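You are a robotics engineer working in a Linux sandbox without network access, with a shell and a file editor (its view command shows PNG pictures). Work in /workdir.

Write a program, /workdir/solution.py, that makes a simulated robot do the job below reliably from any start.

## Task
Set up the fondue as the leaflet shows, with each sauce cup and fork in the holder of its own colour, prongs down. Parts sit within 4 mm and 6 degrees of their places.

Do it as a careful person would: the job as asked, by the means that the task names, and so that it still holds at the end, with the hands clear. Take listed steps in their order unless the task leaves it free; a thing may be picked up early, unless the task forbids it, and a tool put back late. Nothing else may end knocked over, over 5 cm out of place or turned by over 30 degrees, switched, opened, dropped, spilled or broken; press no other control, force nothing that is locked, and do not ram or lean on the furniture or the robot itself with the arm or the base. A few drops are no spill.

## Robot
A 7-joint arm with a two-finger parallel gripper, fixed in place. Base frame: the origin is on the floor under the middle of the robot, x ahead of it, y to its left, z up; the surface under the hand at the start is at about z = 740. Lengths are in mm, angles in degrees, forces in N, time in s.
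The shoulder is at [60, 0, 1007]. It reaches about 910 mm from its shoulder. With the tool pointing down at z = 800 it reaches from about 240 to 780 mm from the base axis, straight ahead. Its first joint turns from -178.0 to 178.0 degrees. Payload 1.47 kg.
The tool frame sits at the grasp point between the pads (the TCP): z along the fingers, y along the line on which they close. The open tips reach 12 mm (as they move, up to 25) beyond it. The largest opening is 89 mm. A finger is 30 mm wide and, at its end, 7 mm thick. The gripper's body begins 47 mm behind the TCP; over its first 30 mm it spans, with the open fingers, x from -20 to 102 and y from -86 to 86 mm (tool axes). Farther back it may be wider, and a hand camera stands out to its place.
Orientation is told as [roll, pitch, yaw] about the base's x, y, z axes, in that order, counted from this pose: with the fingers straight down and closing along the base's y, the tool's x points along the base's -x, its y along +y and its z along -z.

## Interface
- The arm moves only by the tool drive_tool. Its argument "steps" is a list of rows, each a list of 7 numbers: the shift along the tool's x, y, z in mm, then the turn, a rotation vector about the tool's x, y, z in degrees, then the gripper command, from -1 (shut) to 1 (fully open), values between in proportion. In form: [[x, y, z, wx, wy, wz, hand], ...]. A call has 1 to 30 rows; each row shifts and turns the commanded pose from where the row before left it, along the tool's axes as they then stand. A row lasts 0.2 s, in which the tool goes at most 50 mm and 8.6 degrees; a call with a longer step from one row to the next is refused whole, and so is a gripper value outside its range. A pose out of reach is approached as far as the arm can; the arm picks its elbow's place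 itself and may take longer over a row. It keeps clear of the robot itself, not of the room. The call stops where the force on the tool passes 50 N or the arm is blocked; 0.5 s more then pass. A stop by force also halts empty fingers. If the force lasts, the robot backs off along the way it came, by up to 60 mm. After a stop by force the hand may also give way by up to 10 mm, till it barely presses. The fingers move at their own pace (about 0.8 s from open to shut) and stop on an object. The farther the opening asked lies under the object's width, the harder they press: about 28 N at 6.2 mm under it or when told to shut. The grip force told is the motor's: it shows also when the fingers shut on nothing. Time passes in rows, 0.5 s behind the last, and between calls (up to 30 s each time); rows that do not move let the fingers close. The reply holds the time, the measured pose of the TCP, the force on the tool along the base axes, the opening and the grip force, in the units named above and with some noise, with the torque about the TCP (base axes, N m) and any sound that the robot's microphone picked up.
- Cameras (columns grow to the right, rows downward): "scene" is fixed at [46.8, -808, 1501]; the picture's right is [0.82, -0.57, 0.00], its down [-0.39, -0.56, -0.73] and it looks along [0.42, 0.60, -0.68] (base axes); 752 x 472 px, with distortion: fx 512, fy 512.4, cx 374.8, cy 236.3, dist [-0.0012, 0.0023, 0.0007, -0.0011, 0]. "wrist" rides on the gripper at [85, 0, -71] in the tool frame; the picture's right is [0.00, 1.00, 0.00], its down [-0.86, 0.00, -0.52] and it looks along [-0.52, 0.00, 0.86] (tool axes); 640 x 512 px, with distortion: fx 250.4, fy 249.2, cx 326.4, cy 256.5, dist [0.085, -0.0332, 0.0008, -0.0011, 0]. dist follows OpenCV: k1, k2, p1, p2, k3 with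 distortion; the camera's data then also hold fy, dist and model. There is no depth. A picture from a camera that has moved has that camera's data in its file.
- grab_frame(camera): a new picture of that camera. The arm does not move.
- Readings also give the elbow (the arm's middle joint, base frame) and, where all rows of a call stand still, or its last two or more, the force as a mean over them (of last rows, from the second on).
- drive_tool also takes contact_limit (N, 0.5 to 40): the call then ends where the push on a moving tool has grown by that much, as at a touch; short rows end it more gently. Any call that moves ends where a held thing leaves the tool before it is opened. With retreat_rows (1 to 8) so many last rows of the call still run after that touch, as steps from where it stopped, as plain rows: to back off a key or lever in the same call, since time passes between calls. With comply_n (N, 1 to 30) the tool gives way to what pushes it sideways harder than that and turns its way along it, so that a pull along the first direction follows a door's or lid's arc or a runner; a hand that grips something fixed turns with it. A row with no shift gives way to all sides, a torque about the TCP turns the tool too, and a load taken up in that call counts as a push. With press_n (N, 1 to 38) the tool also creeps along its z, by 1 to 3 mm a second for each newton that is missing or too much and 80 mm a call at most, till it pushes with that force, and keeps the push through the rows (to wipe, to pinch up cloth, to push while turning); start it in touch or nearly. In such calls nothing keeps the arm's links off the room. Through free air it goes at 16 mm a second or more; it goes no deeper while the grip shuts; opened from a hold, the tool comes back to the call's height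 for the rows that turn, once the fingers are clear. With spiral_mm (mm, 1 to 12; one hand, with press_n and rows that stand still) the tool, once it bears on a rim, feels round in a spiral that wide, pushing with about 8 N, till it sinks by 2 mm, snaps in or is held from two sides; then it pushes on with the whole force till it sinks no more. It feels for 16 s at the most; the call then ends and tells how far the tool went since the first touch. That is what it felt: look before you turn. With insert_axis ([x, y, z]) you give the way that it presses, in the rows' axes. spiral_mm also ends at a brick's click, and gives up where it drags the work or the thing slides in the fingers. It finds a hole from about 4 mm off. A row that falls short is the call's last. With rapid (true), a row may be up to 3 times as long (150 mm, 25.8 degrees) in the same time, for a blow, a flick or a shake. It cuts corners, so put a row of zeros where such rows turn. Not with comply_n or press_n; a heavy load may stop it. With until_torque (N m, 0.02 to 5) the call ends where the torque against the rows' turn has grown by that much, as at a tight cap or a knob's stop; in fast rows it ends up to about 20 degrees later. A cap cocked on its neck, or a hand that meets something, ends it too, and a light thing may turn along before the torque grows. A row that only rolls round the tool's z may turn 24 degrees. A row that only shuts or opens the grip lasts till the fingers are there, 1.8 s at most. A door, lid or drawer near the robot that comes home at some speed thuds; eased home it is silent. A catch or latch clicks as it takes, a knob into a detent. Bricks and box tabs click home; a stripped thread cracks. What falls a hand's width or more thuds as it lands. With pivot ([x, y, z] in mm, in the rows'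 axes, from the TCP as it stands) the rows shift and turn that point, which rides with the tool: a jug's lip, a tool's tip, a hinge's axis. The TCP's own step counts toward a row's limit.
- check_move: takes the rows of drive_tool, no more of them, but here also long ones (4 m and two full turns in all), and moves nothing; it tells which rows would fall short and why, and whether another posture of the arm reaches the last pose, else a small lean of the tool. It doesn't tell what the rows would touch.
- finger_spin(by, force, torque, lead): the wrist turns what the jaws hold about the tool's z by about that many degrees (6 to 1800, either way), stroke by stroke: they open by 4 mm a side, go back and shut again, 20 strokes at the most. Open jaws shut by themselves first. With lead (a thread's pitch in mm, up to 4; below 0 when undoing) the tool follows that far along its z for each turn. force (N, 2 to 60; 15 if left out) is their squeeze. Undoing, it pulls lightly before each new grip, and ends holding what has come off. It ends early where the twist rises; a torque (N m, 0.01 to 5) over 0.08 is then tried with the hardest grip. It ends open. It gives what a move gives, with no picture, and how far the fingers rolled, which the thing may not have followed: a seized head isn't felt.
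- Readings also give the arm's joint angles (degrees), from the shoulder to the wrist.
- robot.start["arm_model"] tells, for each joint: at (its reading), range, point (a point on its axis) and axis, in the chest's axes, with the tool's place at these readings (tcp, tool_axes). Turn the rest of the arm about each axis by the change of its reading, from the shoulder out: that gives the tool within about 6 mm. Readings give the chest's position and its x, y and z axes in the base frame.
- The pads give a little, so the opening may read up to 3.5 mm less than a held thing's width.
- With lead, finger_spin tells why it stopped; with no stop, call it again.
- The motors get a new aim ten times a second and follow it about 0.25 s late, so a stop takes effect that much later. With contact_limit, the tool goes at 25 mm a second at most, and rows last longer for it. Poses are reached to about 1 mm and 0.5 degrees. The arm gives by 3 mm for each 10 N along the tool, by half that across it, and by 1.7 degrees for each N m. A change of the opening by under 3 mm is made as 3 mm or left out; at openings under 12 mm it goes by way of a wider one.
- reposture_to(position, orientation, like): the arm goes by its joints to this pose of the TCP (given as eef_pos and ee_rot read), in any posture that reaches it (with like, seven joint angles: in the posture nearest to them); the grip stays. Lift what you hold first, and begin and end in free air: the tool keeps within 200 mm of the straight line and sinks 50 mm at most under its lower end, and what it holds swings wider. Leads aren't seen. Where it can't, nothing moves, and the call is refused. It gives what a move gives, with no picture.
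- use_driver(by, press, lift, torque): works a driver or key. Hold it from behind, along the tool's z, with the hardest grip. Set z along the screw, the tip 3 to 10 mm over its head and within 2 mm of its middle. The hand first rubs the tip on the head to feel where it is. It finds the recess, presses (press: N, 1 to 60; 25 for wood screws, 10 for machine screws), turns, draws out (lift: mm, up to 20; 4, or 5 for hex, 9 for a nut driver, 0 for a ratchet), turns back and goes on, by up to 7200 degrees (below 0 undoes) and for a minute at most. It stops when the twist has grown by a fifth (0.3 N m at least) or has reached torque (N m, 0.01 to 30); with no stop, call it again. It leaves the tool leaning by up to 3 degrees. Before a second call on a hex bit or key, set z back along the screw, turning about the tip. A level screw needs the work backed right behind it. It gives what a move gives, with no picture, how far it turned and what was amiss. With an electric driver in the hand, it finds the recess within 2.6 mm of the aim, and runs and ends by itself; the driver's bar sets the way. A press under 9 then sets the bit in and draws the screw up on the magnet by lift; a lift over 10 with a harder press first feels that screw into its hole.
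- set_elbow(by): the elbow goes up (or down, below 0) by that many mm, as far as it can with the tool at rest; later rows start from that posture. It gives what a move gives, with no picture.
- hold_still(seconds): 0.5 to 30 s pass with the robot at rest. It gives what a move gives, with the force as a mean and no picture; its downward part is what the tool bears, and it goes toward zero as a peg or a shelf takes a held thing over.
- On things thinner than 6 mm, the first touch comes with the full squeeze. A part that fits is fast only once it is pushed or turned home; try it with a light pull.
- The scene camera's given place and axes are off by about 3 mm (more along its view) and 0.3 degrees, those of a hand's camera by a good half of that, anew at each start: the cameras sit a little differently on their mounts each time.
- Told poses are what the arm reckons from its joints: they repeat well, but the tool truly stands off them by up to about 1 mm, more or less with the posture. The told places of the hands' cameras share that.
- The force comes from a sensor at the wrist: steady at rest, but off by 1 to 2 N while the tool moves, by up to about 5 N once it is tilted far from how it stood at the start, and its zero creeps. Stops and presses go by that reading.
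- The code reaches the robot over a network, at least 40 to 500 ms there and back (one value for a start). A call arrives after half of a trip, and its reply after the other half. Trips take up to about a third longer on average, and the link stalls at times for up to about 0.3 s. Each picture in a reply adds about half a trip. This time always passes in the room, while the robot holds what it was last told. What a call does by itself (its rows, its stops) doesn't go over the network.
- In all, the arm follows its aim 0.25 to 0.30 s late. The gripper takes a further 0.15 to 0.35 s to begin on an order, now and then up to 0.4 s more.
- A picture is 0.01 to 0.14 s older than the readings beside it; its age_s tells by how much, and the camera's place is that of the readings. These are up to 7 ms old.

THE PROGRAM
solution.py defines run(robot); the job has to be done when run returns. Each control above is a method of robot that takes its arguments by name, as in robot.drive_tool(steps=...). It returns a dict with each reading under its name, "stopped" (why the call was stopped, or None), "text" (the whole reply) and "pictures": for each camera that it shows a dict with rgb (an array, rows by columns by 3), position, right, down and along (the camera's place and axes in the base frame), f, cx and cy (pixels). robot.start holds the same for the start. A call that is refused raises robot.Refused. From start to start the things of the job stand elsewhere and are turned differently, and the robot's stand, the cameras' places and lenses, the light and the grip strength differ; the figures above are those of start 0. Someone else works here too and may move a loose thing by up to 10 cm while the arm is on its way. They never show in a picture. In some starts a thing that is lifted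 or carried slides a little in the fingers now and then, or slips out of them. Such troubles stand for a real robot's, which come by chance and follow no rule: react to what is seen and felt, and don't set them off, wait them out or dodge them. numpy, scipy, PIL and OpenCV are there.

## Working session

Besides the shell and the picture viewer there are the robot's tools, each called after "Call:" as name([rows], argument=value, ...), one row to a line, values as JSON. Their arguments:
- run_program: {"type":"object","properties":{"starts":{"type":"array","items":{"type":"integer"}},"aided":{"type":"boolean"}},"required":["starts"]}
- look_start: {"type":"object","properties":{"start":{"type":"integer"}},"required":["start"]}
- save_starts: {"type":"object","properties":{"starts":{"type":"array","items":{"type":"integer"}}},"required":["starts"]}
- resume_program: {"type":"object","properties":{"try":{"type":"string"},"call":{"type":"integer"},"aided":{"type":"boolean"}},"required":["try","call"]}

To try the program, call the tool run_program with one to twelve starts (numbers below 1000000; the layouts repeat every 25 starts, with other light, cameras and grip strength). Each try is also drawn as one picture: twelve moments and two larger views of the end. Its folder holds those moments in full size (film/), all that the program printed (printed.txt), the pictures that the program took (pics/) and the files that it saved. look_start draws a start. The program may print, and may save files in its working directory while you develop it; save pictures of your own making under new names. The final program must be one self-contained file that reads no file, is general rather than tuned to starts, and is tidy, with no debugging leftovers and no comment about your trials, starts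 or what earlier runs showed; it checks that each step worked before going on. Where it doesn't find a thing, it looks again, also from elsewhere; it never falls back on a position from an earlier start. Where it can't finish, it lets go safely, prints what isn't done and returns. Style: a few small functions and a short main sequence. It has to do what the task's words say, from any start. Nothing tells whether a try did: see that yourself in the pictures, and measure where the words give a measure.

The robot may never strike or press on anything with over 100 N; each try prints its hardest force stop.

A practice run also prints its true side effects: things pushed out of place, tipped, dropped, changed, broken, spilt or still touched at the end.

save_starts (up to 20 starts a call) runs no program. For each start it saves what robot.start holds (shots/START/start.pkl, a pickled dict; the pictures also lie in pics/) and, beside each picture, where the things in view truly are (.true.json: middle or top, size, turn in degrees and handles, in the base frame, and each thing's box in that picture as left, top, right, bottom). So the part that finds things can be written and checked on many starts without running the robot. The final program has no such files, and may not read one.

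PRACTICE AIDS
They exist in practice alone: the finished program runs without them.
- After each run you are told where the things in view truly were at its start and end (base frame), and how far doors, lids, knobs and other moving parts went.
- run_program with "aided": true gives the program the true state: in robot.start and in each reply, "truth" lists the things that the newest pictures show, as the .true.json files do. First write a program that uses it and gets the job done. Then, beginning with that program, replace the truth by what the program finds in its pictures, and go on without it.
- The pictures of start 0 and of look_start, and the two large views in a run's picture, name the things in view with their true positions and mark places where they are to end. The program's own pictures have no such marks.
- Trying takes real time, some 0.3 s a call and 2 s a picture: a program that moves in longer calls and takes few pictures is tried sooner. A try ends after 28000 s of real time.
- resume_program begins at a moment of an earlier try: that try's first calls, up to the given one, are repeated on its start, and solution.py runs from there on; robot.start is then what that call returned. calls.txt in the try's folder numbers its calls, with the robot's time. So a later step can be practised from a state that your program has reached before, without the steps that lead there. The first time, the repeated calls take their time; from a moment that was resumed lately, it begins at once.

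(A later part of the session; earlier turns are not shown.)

View /workdir/v/a.png

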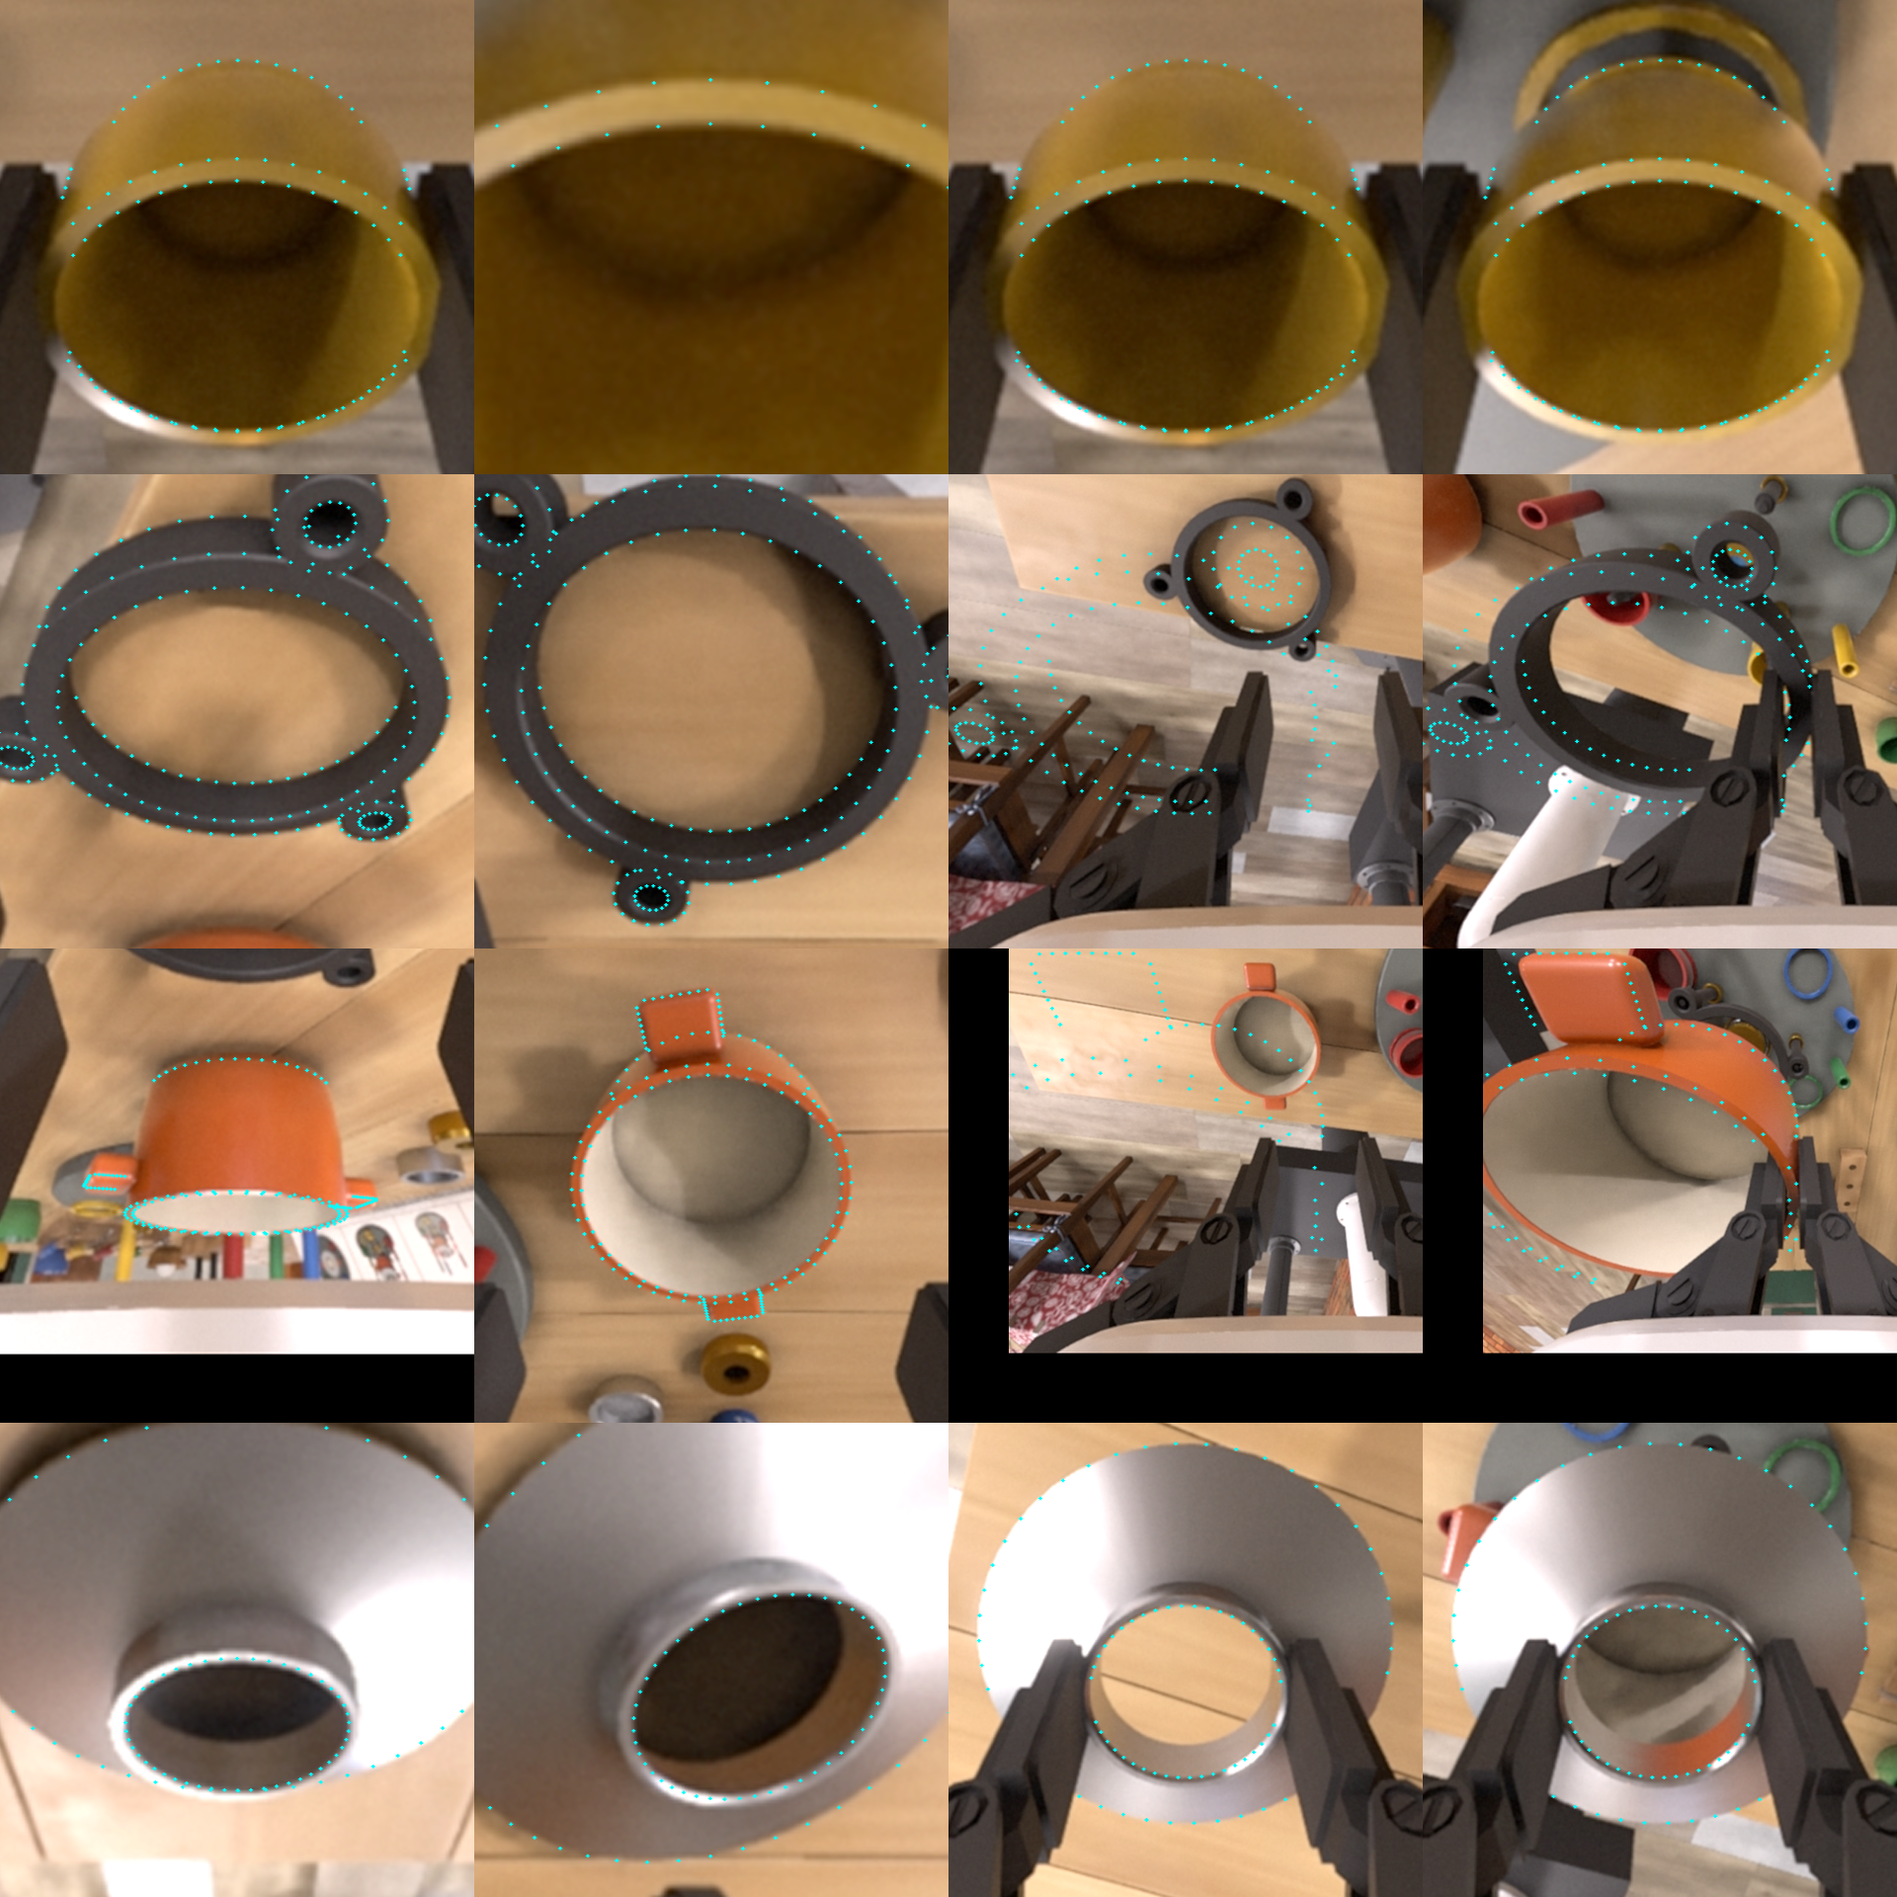

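```bash
cd /workdir && ls -la . src && cat src/a_base.py src/b_shapes.py
```

```text
.:
total 128
drwxr-xr-x  8 agent agent 4096 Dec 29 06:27 .
drwxr-xr-x 22 root  root  4096 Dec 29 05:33 ..
-rw-r--r--  1 agent agent  973 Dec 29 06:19 body.py
-rw-r--r--  1 agent agent 1128 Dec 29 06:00 body_survey.py
-rw-r--r--  1 agent agent 4345 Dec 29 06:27 cal.py
-rw-r--r--  1 agent agent 1504 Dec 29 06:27 cal2.py
-rw-r--r--  1 agent agent 2177 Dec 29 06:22 col.py
-rw-r--r--  1 agent agent 1339 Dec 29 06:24 dev.py
-rw-r--r--  1 agent agent 1481 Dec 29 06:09 exp_common.py
-rw-r--r--  1 agent agent 1452 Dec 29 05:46 geo.py
-rw-r--r--  1 agent agent 1571 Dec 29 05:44 kin.py
-rw-r--r--  1 agent agent 3346 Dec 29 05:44 l.py
-rw-r--r--  1 agent agent 1775 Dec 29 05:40 lib0.py
-rw-r--r--  1 agent agent  176 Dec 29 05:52 m0.npy
-rw-r--r--  1 agent agent 1145 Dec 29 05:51 m1.py
-rw-r--r--  1 agent agent 2046 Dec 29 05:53 m2.py
-rw-r--r--  1 agent agent 4366 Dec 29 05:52 meas.py
-rw-r--r--  1 agent agent  624 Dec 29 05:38 mont.py
drwxr-xr-x  2 agent agent 4096 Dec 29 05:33 pics
drwxr-xr-x 25 agent agent 4096 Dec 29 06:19 runs
drwxr-xr-x 27 agent agent 4096 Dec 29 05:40 shots
-rw-r--r--  1 agent agent 9401 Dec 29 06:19 solution.py
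drwxr-xr-x  2 agent agent 4096 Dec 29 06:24 src
drwxr-xr-x  3 agent agent 4096 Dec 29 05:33 start0
-rw-r--r--  1 agent agent 1991 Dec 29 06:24 t1.py
-rw-r--r--  1 agent agent 1045 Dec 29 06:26 t2.py
drwxr-xr-x  2 agent agent 4096 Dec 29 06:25 v

src:
total 44
drwxr-xr-x 2 agent agent 4096 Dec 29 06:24 .
drwxr-xr-x 8 agent agent 4096 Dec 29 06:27 ..
-rw-r--r-- 1 agent agent 1820 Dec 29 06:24 a_base.py
-rw-r--r-- 1 agent agent 7502 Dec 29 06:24 b_shapes.py
-rw-r--r-- 1 agent agent 5104 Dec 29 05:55 c_arm.py
-rw-r--r-- 1 agent agent 9821 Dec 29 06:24 d_vision.py
-rw-r--r-- 1 agent agent  217 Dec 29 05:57 dbg.py
"""Sets up the fondue as its leaflet shows. Lengths are in mm, angles in degrees, poses are 4x4."""
import cv2
import numpy as np
from scipy.spatial.transform import Rotation

TABLE = 740.0


class Trouble(Exception):
    """A step did not go as planned."""


# ---------------------------------------------------------------- geometry

def shift(x=0.0, y=0.0, z=0.0):
    pose = np.eye(4)
    pose[:3, 3] = x, y, z
    return pose


def turn(x=0.0, y=0.0, z=0.0):
    pose = np.eye(4)
    pose[:3, :3] = cv2.Rodrigues(np.radians([x, y, z], dtype=float))[0]
    return pose


def inv(pose):
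    return np.linalg.inv(pose)


def put(pose, points):
    """Points given in a frame, as they lie when that frame has this pose (or each of several)."""
    moved = np.asarray(points, float) @ np.swapaxes(pose[..., :3, :3], -1, -2)
    return moved + (pose[:3, 3] if pose.ndim == 2 else pose[:, None, :3, 3])


def unit(vectors):
    return vectors / np.maximum(np.linalg.norm(vectors, axis=-1, keepdims=True), 1e-9)


def rotvec(pose):
    return Rotation.from_matrix(pose[:3, :3]).as_rotvec(degrees=True)


def polar(radius, angle):
    return radius * np.cos(np.radians(angle)), radius * np.sin(np.radians(angle))


def bearing(vector):
    return np.degrees(np.arctan2(vector[1], vector[0]))


def wrap(angle, period=360):
    return (angle + period / 2) % period - period / 2


def gap(a, b):
    return np.linalg.norm(a[:3, 3] - b[:3, 3])


def lean(pose):
    return np.degrees(np.arccos(np.clip(pose[2, 2], -1, 1)))


def circle(z, radius, at=(0, 0), count=24):
    x, y = polar(radius, np.arange(count) * 360 / count)
    return np.c_[x + at[0], y + at[1], np.full(count, z)]


def lattice(xs, ys, zs):
    return np.stack(np.meshgrid(xs, ys, zs, indexing="ij"), -1).reshape(-1, 3).astype(float)


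DOWN = turn(y=180)



# ---------------------------------------------------------------- what things look like

# hue and its tolerance, least and most saturation, least and most brightness (1 is the picture's median)
COLOURS = {"blue": (222, 30, 0.25, 2, 0.1, 9), "green": (120, 50, 0.2, 2, 0.1, 9), "red": (1, 10, 0.4, 2, 0.1, 9),
           "orange": (15, 9, 0.35, 2, 0.4, 9), "yellow": (41, 8, 0.6, 2, 0.2, 9), "steel": (0, 999, -1, 0.27, 0.25, 9),
           "iron": (0, 999, -1, 0.45, -1, 0.62), "white": (0, 999, -1, 0.22, 0.85, 9)}


class Shape:
    """Edges, colours and bulk of a thing in its own frame, whose z points up from the middle of its foot."""

    def __init__(self):
        self.edges, self.walls, self.bulk, self.coats = np.zeros((0, 9)), np.zeros((0, 6)), np.zeros((0, 3)), []

    def rims(self, z, *radii, at=(0, 0), top=True):
        """Adds circular edges that are seen from above, or else from outside."""
        for radius in radii:
            points = circle(z, radius, at, int(12 + radius / 2))
            outward = unit(points - [*at, z])
            facing = np.tile([0, 0, 1], (len(points), 1)) if top else outward
            self.edges = np.r_[self.edges, np.c_[points, np.cross([0, 0, 1], outward), facing]]
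        return self

    def turned(self, *profile, at=(0, 0)):
        """Adds a round wall through the given (z, radius) pairs."""
        for (z0, r0), (z1, r1) in zip(profile, profile[1:]):
            count = int(np.hypot(z1 - z0, r1 - r0) / 6) + 2
            for z, radius in np.linspace((z0, r0), (z1, r1), count):
                self.solid(circle(z, radius, at, int(radius) + 2))
            for z, radius in np.linspace((z0, r0), (z1, r1), count + 2)[1:-1]:
                self.walls = np.r_[self.walls, [[*at, z, radius, (r1 - r0) / (z1 - z0), side] for side in (-1, 1)]]
        return self

    def border(self, *corners):
        for a, b in zip(np.array(corners), np.array(corners[1:])):
            points = np.linspace(a, b, int(np.sqrt(np.linalg.norm(b - a))) + 2)[1:-1]
            self.edges = np.r_[self.edges, np.c_[points, np.tile([*unit(b - a), 0, 0, 1], (len(points), 1))]]
        return self

    def solid(self, points):
        self.bulk = np.r_[self.bulk, points]
        return self

    def coat(self, colour, inside, outside=None):
        """Adds points that show the colour, and points around them that do not."""
        self.coats.append((colour, np.vstack(inside), None if outside is None else np.vstack(outside)))
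        return self

    def outline(self, eye):
        """Points and directions of the edges and silhouettes that can be seen from the eye."""
        edges = self.edges[(unit(eye - self.edges[:, :3]) * self.edges[:, 6:]).sum(1) > 0.05]
        x, y, z, radius, slope, side = self.walls.T
        cosine = (radius + slope * (eye[2] - z)) / np.hypot(eye[0] - x, eye[1] - y)
        angle = np.arctan2(eye[1] - y, eye[0] - x) + side * np.arccos(np.clip(cosine, -1, 1))
        c, s = np.cos(angle), np.sin(angle)
        walls = np.c_[x + radius * c, y + radius * s, z, slope * c, slope * s, np.ones(len(z))]
        return np.hsplit(np.r_[edges[:, :6], walls[abs(cosine) < 0.9]], 2)


SLAB_TOP = 18
SOCKETS = [polar(65, angle) for angle in (0, 120, 240)]
HOLDERS = {"yellow": polar(111, -135), "blue": polar(111, 45), "red": polar(111, 135), "green": polar(111, -45)}
TUBES = {"blue": polar(126, 15), "green": polar(126, -15), "red": polar(126, 100), "yellow": polar(126, -100)}


def slab_shape():
    shape = Shape().rims(16, 144.6).rims(18.5, 30, 33.1).solid(circle(14, 143, count=120))
    for at in SOCKETS:
        shape.turned((18, 10), (39, 10), at=at).rims(39, 6.1, 10, at=at)
    for colour, at in HOLDERS.items():
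        shape.solid(circle(21, 26, at)).rims(22.5, 23.3, 28, at=at)
        shape.coat(colour, [circle(22, 25.5, at, 8)], [circle(18, 14, at, 6)])
    for colour, at in TUBES.items():
        shape.turned((18, 8.3), (87, 8.3), at=at).rims(86.7, 4.8, 8.3, at=at)
        shape.coat(colour, [lattice([at[0]], [at[1]], range(25, 90, 15))])
    return shape.coat("steel", [circle(18, 85, count=9)], [circle(0, 165, count=12)])


def burner_shape():
    shape = Shape().turned((0, 27), (17.3, 29.1)).rims(17.3, 22.8, 29.1)
    return shape.coat("steel", [circle(17, 26, count=12), circle(9, 12, count=6)], [circle(9, 39, count=12)])


def tin_shape():
    shape = Shape().turned((0, 22), (31.3, 22)).rims(0, 22, top=False).rims(31.3, 21.8).rims(32.3, 19)
    return shape.coat("blue", [circle(32, 15, count=9), circle(5, 17, count=9)], [circle(16, 34, count=12)])


def crown_shape():
    shape = Shape().turned((0, 26.6), (17.3, 25)).rims(0, 26.6, top=False).rims(17.3, 10.55, 25)
    return shape.coat("yellow", [circle(17, 21, count=12)], [circle(9, 36, count=12), circle(17, 4, count=4)])


def cup_shape(colour):
    shape = Shape().turned((0, 22.5), (35.6, 27.9)).rims(35.6, 24.7, 27.9)
    return shape.coat(colour, [circle(33, 24, count=12), circle(8, 18, count=6)], [circle(18, 40, count=12)])


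def leg_shape():
    shape = Shape().turned((0, 5.8), (91, 5.8)).turned((94, 3.8), (103, 3.8)).rims(104, 3)
    heights = range(20, 101, 10)
    return shape.coat("iron", [lattice([0], [0], heights)], [lattice([-11, 11], [-11, 11], [30, 60, 90, 120])])


def ring_shape():
    shape = Shape().turned((0, 55.7), (13, 55.7)).turned((0, 47.2), (13, 47.2)).rims(13, 47.2, 55.7)
    for at in SOCKETS:
        shape.turned((0, 11.4), (16, 11.4), at=at).rims(16, 5, 11.4, at=at)
    shape.coat("iron", [circle(8, 51.5, count=18)], [circle(8, 36, count=9), circle(8, 68, count=12)[np.arange(12) % 4 > 0]])
    return shape.coat("iron", [circle(12, 71, count=3)])


def pot_shape():
    shape = Shape().turned((5, 56.4), (74, 61)).rims(74, 57.7, 61.9)
    for side in (-1, 1):
        shape.border((62 * side, -15.4, 63), (85.6 * side, -15.4, 63), (85.6 * side, 15.4, 63), (62 * side, 15.4, 63))
        shape.solid(lattice(np.arange(66, 87, 6.5) * side, range(-15, 16, 6), [54, 63]))
    shape.coat("orange", [circle(72, 60, count=18)], [circle(74, 45, count=9), circle(40, 100, count=9)])
    return shape.coat("orange", [lattice([-78, 78], [-8, 8], [62])])


def guard_shape():
    shape = Shape().turned((6.5, 64), (22, 27.5), (31.7, 27.5)).rims(6.5, 64).rims(31.7, 25)
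    return shape.coat("steel", [circle(9, 57, count=12), circle(17, 38, count=6)], [circle(5, 76, count=12)])


def fork_shape(colour):
    shape = Shape().turned((0, 2), (133, 2)).turned((138, 6), (217, 6))
    shape.border((0, -3, 135), (0, 3, 135)).border((0, -3, 220), (0, 3, 220))
    return shape.coat(colour, [lattice([0], [0], range(139, 218, 6))], [lattice([0], [-14, 0, 14], [126, 229]), lattice([0], [-14, 14], [150, 177, 204])])


def leaflet_shape():
    tilted = shift(z=4) @ turn(y=-60)
    shape = Shape().border(*put(tilted, [(300, -210, 0), (0, -210, 0), (0, 210, 0), (300, 210, 0), (300, -210, 0)]))
    shape.solid(put(tilted, lattice(range(0, 301, 10), range(-210, 211, 10), [0])))
    inside = [lattice([6], range(-180, 181, 40), [0]), lattice(range(10, 200, 40), [-203, 203], [0])]
    outside = [lattice([-14], range(-180, 181, 40), [0]), lattice(range(0, 30, 10), [-225, 225], [0])]
    return shape.coat("white", [put(tilted, np.vstack(inside))], [put(tilted, np.vstack(outside))])


def bowl_shape():
    shape = Shape().turned((0, 25), (34, 40)).turned((34, 22), (52, 8)).rims(34, 40)
    return shape.coat("white", [circle(35, 11, count=9)], [circle(34, 35, count=9), circle(10, 60, count=9)])
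```

```bash
cd /workdir && cat src/c_arm.py src/d_vision.py src/dbg.py
```

```text
# ---------------------------------------------------------------- the arm

class Chain:
    """Kinematics of the arm, with the elbow kept up."""

    def __init__(self, start):
        model, chest = start["arm_model"], np.array(start["chest position"])
        self.zero, self.limits = np.array(model["at"]), np.array(model["range"])
        self.points, self.axes = np.array(model["point"]) + chest, unit(np.array(model["axis"]))
        self.tool = shift(*(chest + model["tcp"]))
        self.tool[:3, :3] = Rotation.from_matrix(np.array(model["tool_axes"]).T).as_matrix()

    def forward(self, joints):
        """The tool's pose, and a point and the direction of each joint's axis."""
        turns = Rotation.from_rotvec(self.axes * (joints - self.zero)[:, None], degrees=True).as_matrix()
        pose, points, axes = np.eye(4), np.zeros((7, 3)), np.zeros((7, 3))
        for i, (matrix, point) in enumerate(zip(turns, self.points)):
            points[i], axes[i] = put(pose, point), pose[:3, :3] @ self.axes[i]
            pose[:3, 3] += pose[:3, :3] @ (point - matrix @ point)
            pose[:3, :3] = pose[:3, :3] @ matrix
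        return pose @ self.tool, points, axes

    def solve(self, goal, joints):
        """Joint angles near the given ones that reach the goal well inside their ranges, or None."""
        low, high = self.limits.T + np.array([[8, 8, 8, 33, 8, 8, 15], [-8, -8, -8, -6, -8, -8, -15]])
        for step in range(30):
            pose, points, axes = self.forward(joints)
            error = np.r_[goal[:3, 3] - pose[:3, 3], 300 * np.radians(rotvec(goal @ inv(pose)))]
            if np.linalg.norm(error) < 1 and (abs(joints[2]) < 3 or step > 20):
                return joints
            jacobian = np.r_[np.cross(axes, pose[:3, 3] - points).T, 300 * axes.T]
            inverse = jacobian.T @ np.linalg.inv(jacobian @ jacobian.T + 25 * np.eye(6))
            upright = np.radians([0, 0, -0.7 * joints[2] * (step < 20), 0, 0, 0, 0])
            change = np.degrees(inverse @ (error - jacobian @ upright) + upright)
            joints = np.clip(joints + change * min(1, 25 / np.abs(change).max()), low, high)
        return None

    def posture(self, goal):
        azimuth = bearing(goal[:3, 3] - self.points[0])
        roll = wrap(azimuth - bearing(goal[:3, 1]) - 90)
        return self.solve(goal, np.array([azimuth, 15, 0, 100, 0, 65, roll]))


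def between(a, b, step=40.0, angle=7.5):
    """Poses on the straight way from a to b."""
    spin = rotvec(b @ inv(a))
    count = int(max(1, np.ceil(gap(a, b) / step), np.ceil(np.linalg.norm(spin) / angle)))
    poses = []
    for part in np.arange(1, count + 1) / count:
        poses.append(turn(*(spin * part)) @ a)
        poses[-1][:3, 3] = a[:3, 3] + part * (b[:3, 3] - a[:3, 3])
    return poses


class Arm:
    """Drives the tool through poses in the base frame and keeps the latest readings."""

    def __init__(self, robot):
        self.robot, self.chain, self.grip = robot, Chain(robot.start), 1.0
        self.read(robot.start)
        self.aim = self.pose

    def read(self, reply):
        self.pose = shift(*reply["eef_pos"])
        self.pose[:3, :3] = Rotation.from_euler("xyz", reply["ee_rot"], degrees=True).as_matrix() @ DOWN[:3, :3]
        self.joints, self.opening = np.array(reply["joint angles"]), reply["opening"]
        self.force, self.stopped = np.array(reply["ft_force"]), reply["stopped"]
        log("   read", reply["time_s"], self.pose[:3, 3], self.force, reply["torque"], self.opening, reply["gripper_force"], self.joints.round(), self.stopped or "")  # DBG

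    def follow(self, poses, **options):
        """Runs through the poses, one row each; tells whether the tool got to the last one."""
        for first in range(0, len(poses), 30):
            rows = []
            for pose in poses[first:first + 30]:
                step, self.aim = inv(self.aim) @ pose, pose
                rows.append([*map(float, step[:3, 3]), *map(float, rotvec(step)), self.grip])
            self.read(self.robot.drive_tool(steps=rows, **options))
            if self.stopped or gap(self.aim, self.pose) > 6:
                self.aim = self.pose
                return False
        return True

    def slide(self, goal, step=40.0, **options):
        return self.follow(between(self.aim, goal, step), **options)

    def set_opening(self, width):
        self.grip = float(np.clip(width / 44.5 - 1, -1, 1))
        self.follow([self.aim])

    def raise_elbow(self):
        """Brings the elbow back up where it has drifted aside; the tool has to be in free air."""
        joints = self.chain.posture(self.aim)
        if joints is None or np.abs(joints - self.joints).max() < 15:
            return
        angles = Rotation.from_matrix(self.aim[:3, :3] @ DOWN[:3, :3]).as_euler("xyz", degrees=True)
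        try:
            self.read(self.robot.reposture_to(position=self.aim[:3, 3].tolist(), orientation=angles.tolist(),
                                              like=joints.tolist()))
            self.aim = self.pose
        except self.robot.Refused:
            pass



# ---------------------------------------------------------------- seeing

def hand_boxes(opening):
    """Middles and half sizes of boxes around the hand, in the tool frame and mirrored in y."""
    side, tip = opening / 2, finger_reach(opening)
    spans = np.array([[-15, 15, side, side + 8, tip - 22, tip], [-15, 15, side, side + 18, tip - 55, tip - 22],
                      [-16, 16, side, side + 42, tip - 100, tip - 55], [-22, 25, 0, 52, -85, -47],
                      [-40, 40, 0, 52, -150, -77], [20, 102, 0, 16, -102, -62], [-55, 0, 0, 22, -130, -85]])
    return spans.reshape(-1, 3, 2)


def finger_reach(opening):
    return np.sqrt(55 ** 2 - (opening / 2 - 9) ** 2) - 30


def camera_pose(picture):
    pose = shift(*picture["position"])
    pose[:3, :3] = Rotation.from_matrix(np.c_[picture["right"], picture["down"], picture["along"]]).as_matrix()
    return pose


class Optics:
    """What is known of the wrist camera: its told place on the hand, the error of that, and its colour cast."""

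    def __init__(self, start, tool):
        self.place = inv(tool) @ camera_pose(start["pictures"]["wrist"])
        self.error, self.balance = np.eye(4), np.ones(3)


class View:
    """One picture of the wrist camera."""

    def __init__(self, picture, optics, opening):
        self.lens, self.optics, self.told = picture, optics, camera_pose(picture)
        self.tool = self.told @ inv(optics.place)
        self.image = cv2.GaussianBlur(np.asarray(picture["rgb"], np.float32), (0, 0), 0.6)
        self.hand = np.full(self.image.shape[:2], 5000, np.float32)
        for box in hand_boxes(opening)[:4]:
            for side in (-1, 1):
                pixels = self.pixels(put(self.tool, lattice(*box) * [1, side, 1]))[0]
                cv2.fillConvexPoly(self.hand, cv2.convexHull(pixels.astype(np.int32)), 0)
        self.hand[:4] = self.hand[-4:] = self.hand[:, :4] = self.hand[:, -4:] = 0
        self.free, self.maps = self.hand, {}

    def pose(self):
        return self.told @ self.optics.error

    def pixels(self, points):
        """Where the points lie in the picture, and how far ahead of the camera."""
        x, y, depth = np.moveaxis(put(inv(self.pose()), points), -1, 0)
        x, y = x / np.maximum(depth, 1), y / np.maximum(depth, 1)
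        square = np.minimum(x * x + y * y, 3)
        k1, k2, p1, p2, k3 = self.lens["dist"]
        gain = 1 + square * (k1 + square * (k2 + square * k3)) + 2 * (p1 * y + p2 * x).clip(-0.1, 0.1)
        return np.stack([self.lens["f"] * (x * gain + p2 * square) + self.lens["cx"],
                         self.lens["fy"] * (y * gain + p1 * square) + self.lens["cy"]], -1), depth

    def hide(self, points):
        """Takes what lies behind these points as unseen."""
        pixels, depth = self.pixels(points)
        self.free = np.full_like(self.hand, 5000)
        for i in np.argsort(-depth):
            if depth[i] > 20 and abs(pixels[i]).max() < 999:
                size = int(4.5 * self.lens["f"] / depth[i]) + 1
                cv2.circle(self.free, pixels[i].astype(int).tolist(), size, float(depth[i] + 8), -1)
        self.free = np.minimum(self.free, self.hand)

    def spots(self, points):
        """The points' pixel rows and columns, and which of them can be seen."""
        pixels, depth = self.pixels(points)
        column, row = np.moveaxis(np.clip(pixels + 0.5, 0, np.array(self.free.shape[::-1]) - 1).astype(int), -1, 0)
        return (row, column), (depth > 20) & (depth < self.free[row, column])

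    def colour(self, name):
        """How well each pixel fits a colour, from 0 to 1."""
        if name not in self.maps:
            balanced = (self.image * self.optics.balance).astype(np.float32)
            hue, saturation, value = cv2.split(cv2.cvtColor(balanced, cv2.COLOR_RGB2HSV))
            value /= np.median(value[self.hand > 0])
            middle, tolerance, pale, vivid, dark, bright = COLOURS[name]
            margin = np.minimum.reduce([(tolerance - abs(wrap(hue - middle))) / 5, (saturation - pale) / 0.1,
                                        (vivid - saturation) / 0.1, (value - dark) / 0.15, (bright - value) / 0.15])
            self.maps[name] = cv2.GaussianBlur(np.clip(margin + 0.5, 0, 1), (0, 0), 1)
        return self.maps[name]

    def match(self, shape, pose, reach):
        """For the shape's visible edge points: the nearest edge within reach pixels, its normal and its strength."""
        points, along = shape.outline((inv(pose) @ self.pose())[:3, 3])
        seen = self.spots(put(pose, points))[1]
        points, along = points[seen], along[seen]
        start = self.pixels(put(pose, points))[0]
        normal = unit(self.pixels(put(pose, points + 0.1 * along))[0] - start)[:, ::-1] * [-1, 1]
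        if not len(points):
            return points, start, normal, np.zeros(0)
        steps = np.arange(-reach - 1, reach + 1.1, 0.25)
        across = (start[:, None] + steps[:, None] * normal[:, None]).astype(np.float32)
        profile = cv2.remap(self.image, across[..., 0], across[..., 1], cv2.INTER_CUBIC, borderMode=cv2.BORDER_REPLICATE)
        change = np.linalg.norm(profile[:, 4:] - profile[:, :-4], axis=2)
        before, here, after, steps = change[:, :-2], change[:, 1:-1], change[:, 2:], steps[3:-3]
        peaks = here * (here >= before) * (here > after)
        best = np.arange(len(points)), (peaks * np.exp(-1.4 * (steps / reach) ** 2)).argmax(1)
        offset = steps[best[1]] + ((before - after) / np.minimum(before - 2 * here + after, -1e-3) / 8)[best].clip(-0.2, 0.2)
        return points, start + offset[:, None] * normal, normal, peaks[best] ** 2 / (peaks[best] ** 2 + 36)


def coverage(views, colour, points):
    """The share of the colour at the points (last but one axis), and in how many views' worth they are seen."""
    total = count = 0
    for view in views:
        spots, seen = view.spots(points)
        total, count = total + (view.colour(colour)[spots] * seen).mean(-1), count + seen.mean(-1)
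    return total / (count + 0.1), count


def likeness(shape, views, poses):
    """How well the shape's colours fit the views at each of the poses, up to 1."""
    score = 0
    for colour, inside, outside in shape.coats:
        score = score + coverage(views, colour, put(poses, inside))[0]
        if outside is not None:
            score = score - coverage(views, colour, put(poses, outside))[0]
    return score / len(shape.coats)


def fit(shape, views, pose, spread, frame=None, reaches=(6, 4, 2, 2)):
    """Draws the pose onto the edges in the views; also gives the share of edges that agree.

    spread tells how far it may shift along and turn about the frame's axes. Six more values free the camera's mount.
    """
    frame = shift(*put(pose, shape.bulk.mean(0))) if frame is None else frame
    optics, error, spread = views[0].optics, views[0].optics.error, np.r_[spread, np.zeros(12 - len(spread))]

    def moved(state):
        change = state * spread
        optics.error = error @ shift(*change[6:9]) @ turn(*change[9:])
        return frame @ shift(*change[:3]) @ turn(*change[3:6]) @ inv(frame) @ pose

    def misfit(state):
        trial = moved(state)
        return np.concatenate([((view.pixels(put(trial, points))[0] - edge) * normal).sum(1)
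                               for view, (points, edge, normal, _) in zip(views, matches)])

    state = np.zeros(12)
    for reach in reaches:
        matches = [view.match(shape, moved(state), reach) for view in views]
        strength = np.concatenate([match[3] for match in matches])
        residual = misfit(state)
        slopes = np.array([100 * (misfit(state + step / 100) - residual) if step @ spread else 0 * residual
                           for step in np.eye(12)])
        for _ in range(4):
            weighted = slopes * strength / (1 + (residual / (0.25 * reach)) ** 2)
            step = -np.linalg.solve(weighted @ slopes.T + np.eye(12), weighted @ residual + state)
            state, residual = state + step, residual + step @ slopes
    return moved(state), (strength * np.exp(-residual ** 2)).sum() / (len(strength) + 5)


FLAT = (20, 20, 0, 0, 0, 10)


def search(shape, views, rest, middle, reach):
    """The best pose of a shape that rests as given within reach of a point, and its score."""
    random = np.random.default_rng(0)
    colour, inside, _ = shape.coats[0]
    rest = shift(*-put(rest, inside[0])[:2]) @ rest

    def poses(places):
        stack = np.tile(np.eye(4), (len(places), 1, 1))
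        stack[:, :3, :3] = Rotation.from_rotvec(places * [0, 0, 1], degrees=True).as_matrix()
        stack[:, :2, 3] = places[:, :2]
        return stack @ rest

    places = random.uniform(-1, 1, (100000, 3)) * [reach, reach, 180] + [*middle[:2], 0]
    hits = coverage(views, colour, np.c_[places[:, :2], np.full(len(places), put(rest, inside[0])[2])][:, None])[0]
    places = places[np.argsort(-hits - random.uniform(0, 0.6, len(hits)))[:6000]]
    scores = likeness(shape, views, poses(places))
    for size in np.geomspace(12, 1, 24):
        best = np.argsort(-scores)[:int(40 + 3 * size ** 2)]
        places, scores = places[best], scores[best]
        trials = places + random.normal(0, size, places.shape) * [1, 1, 1.5]
        trial_scores = likeness(shape, views, poses(trials))
        places, scores = np.where((trial_scores > scores)[:, None], trials, places), np.maximum(trial_scores, scores)
    found = []
    while len(found) < 4 and len(places):
        best = places[scores.argmax()]
        pose, agreement = fit(shape, views, poses(best[None])[0], FLAT)
        found.append((pose, agreement * likeness(shape, views, pose)))
        apart = np.linalg.norm(places - best, axis=1) > 12
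        places, scores = places[apart], scores[apart]
    return max(found, key=lambda candidate: candidate[1])
np.set_printoptions(precision=1, suppress=True, linewidth=200)
_LOG = open("log.txt", "w")
def log(*a):
    print(*[round(float(x), 2) if isinstance(x, (float, np.floating)) else x for x in a], file=_LOG, flush=True)
```

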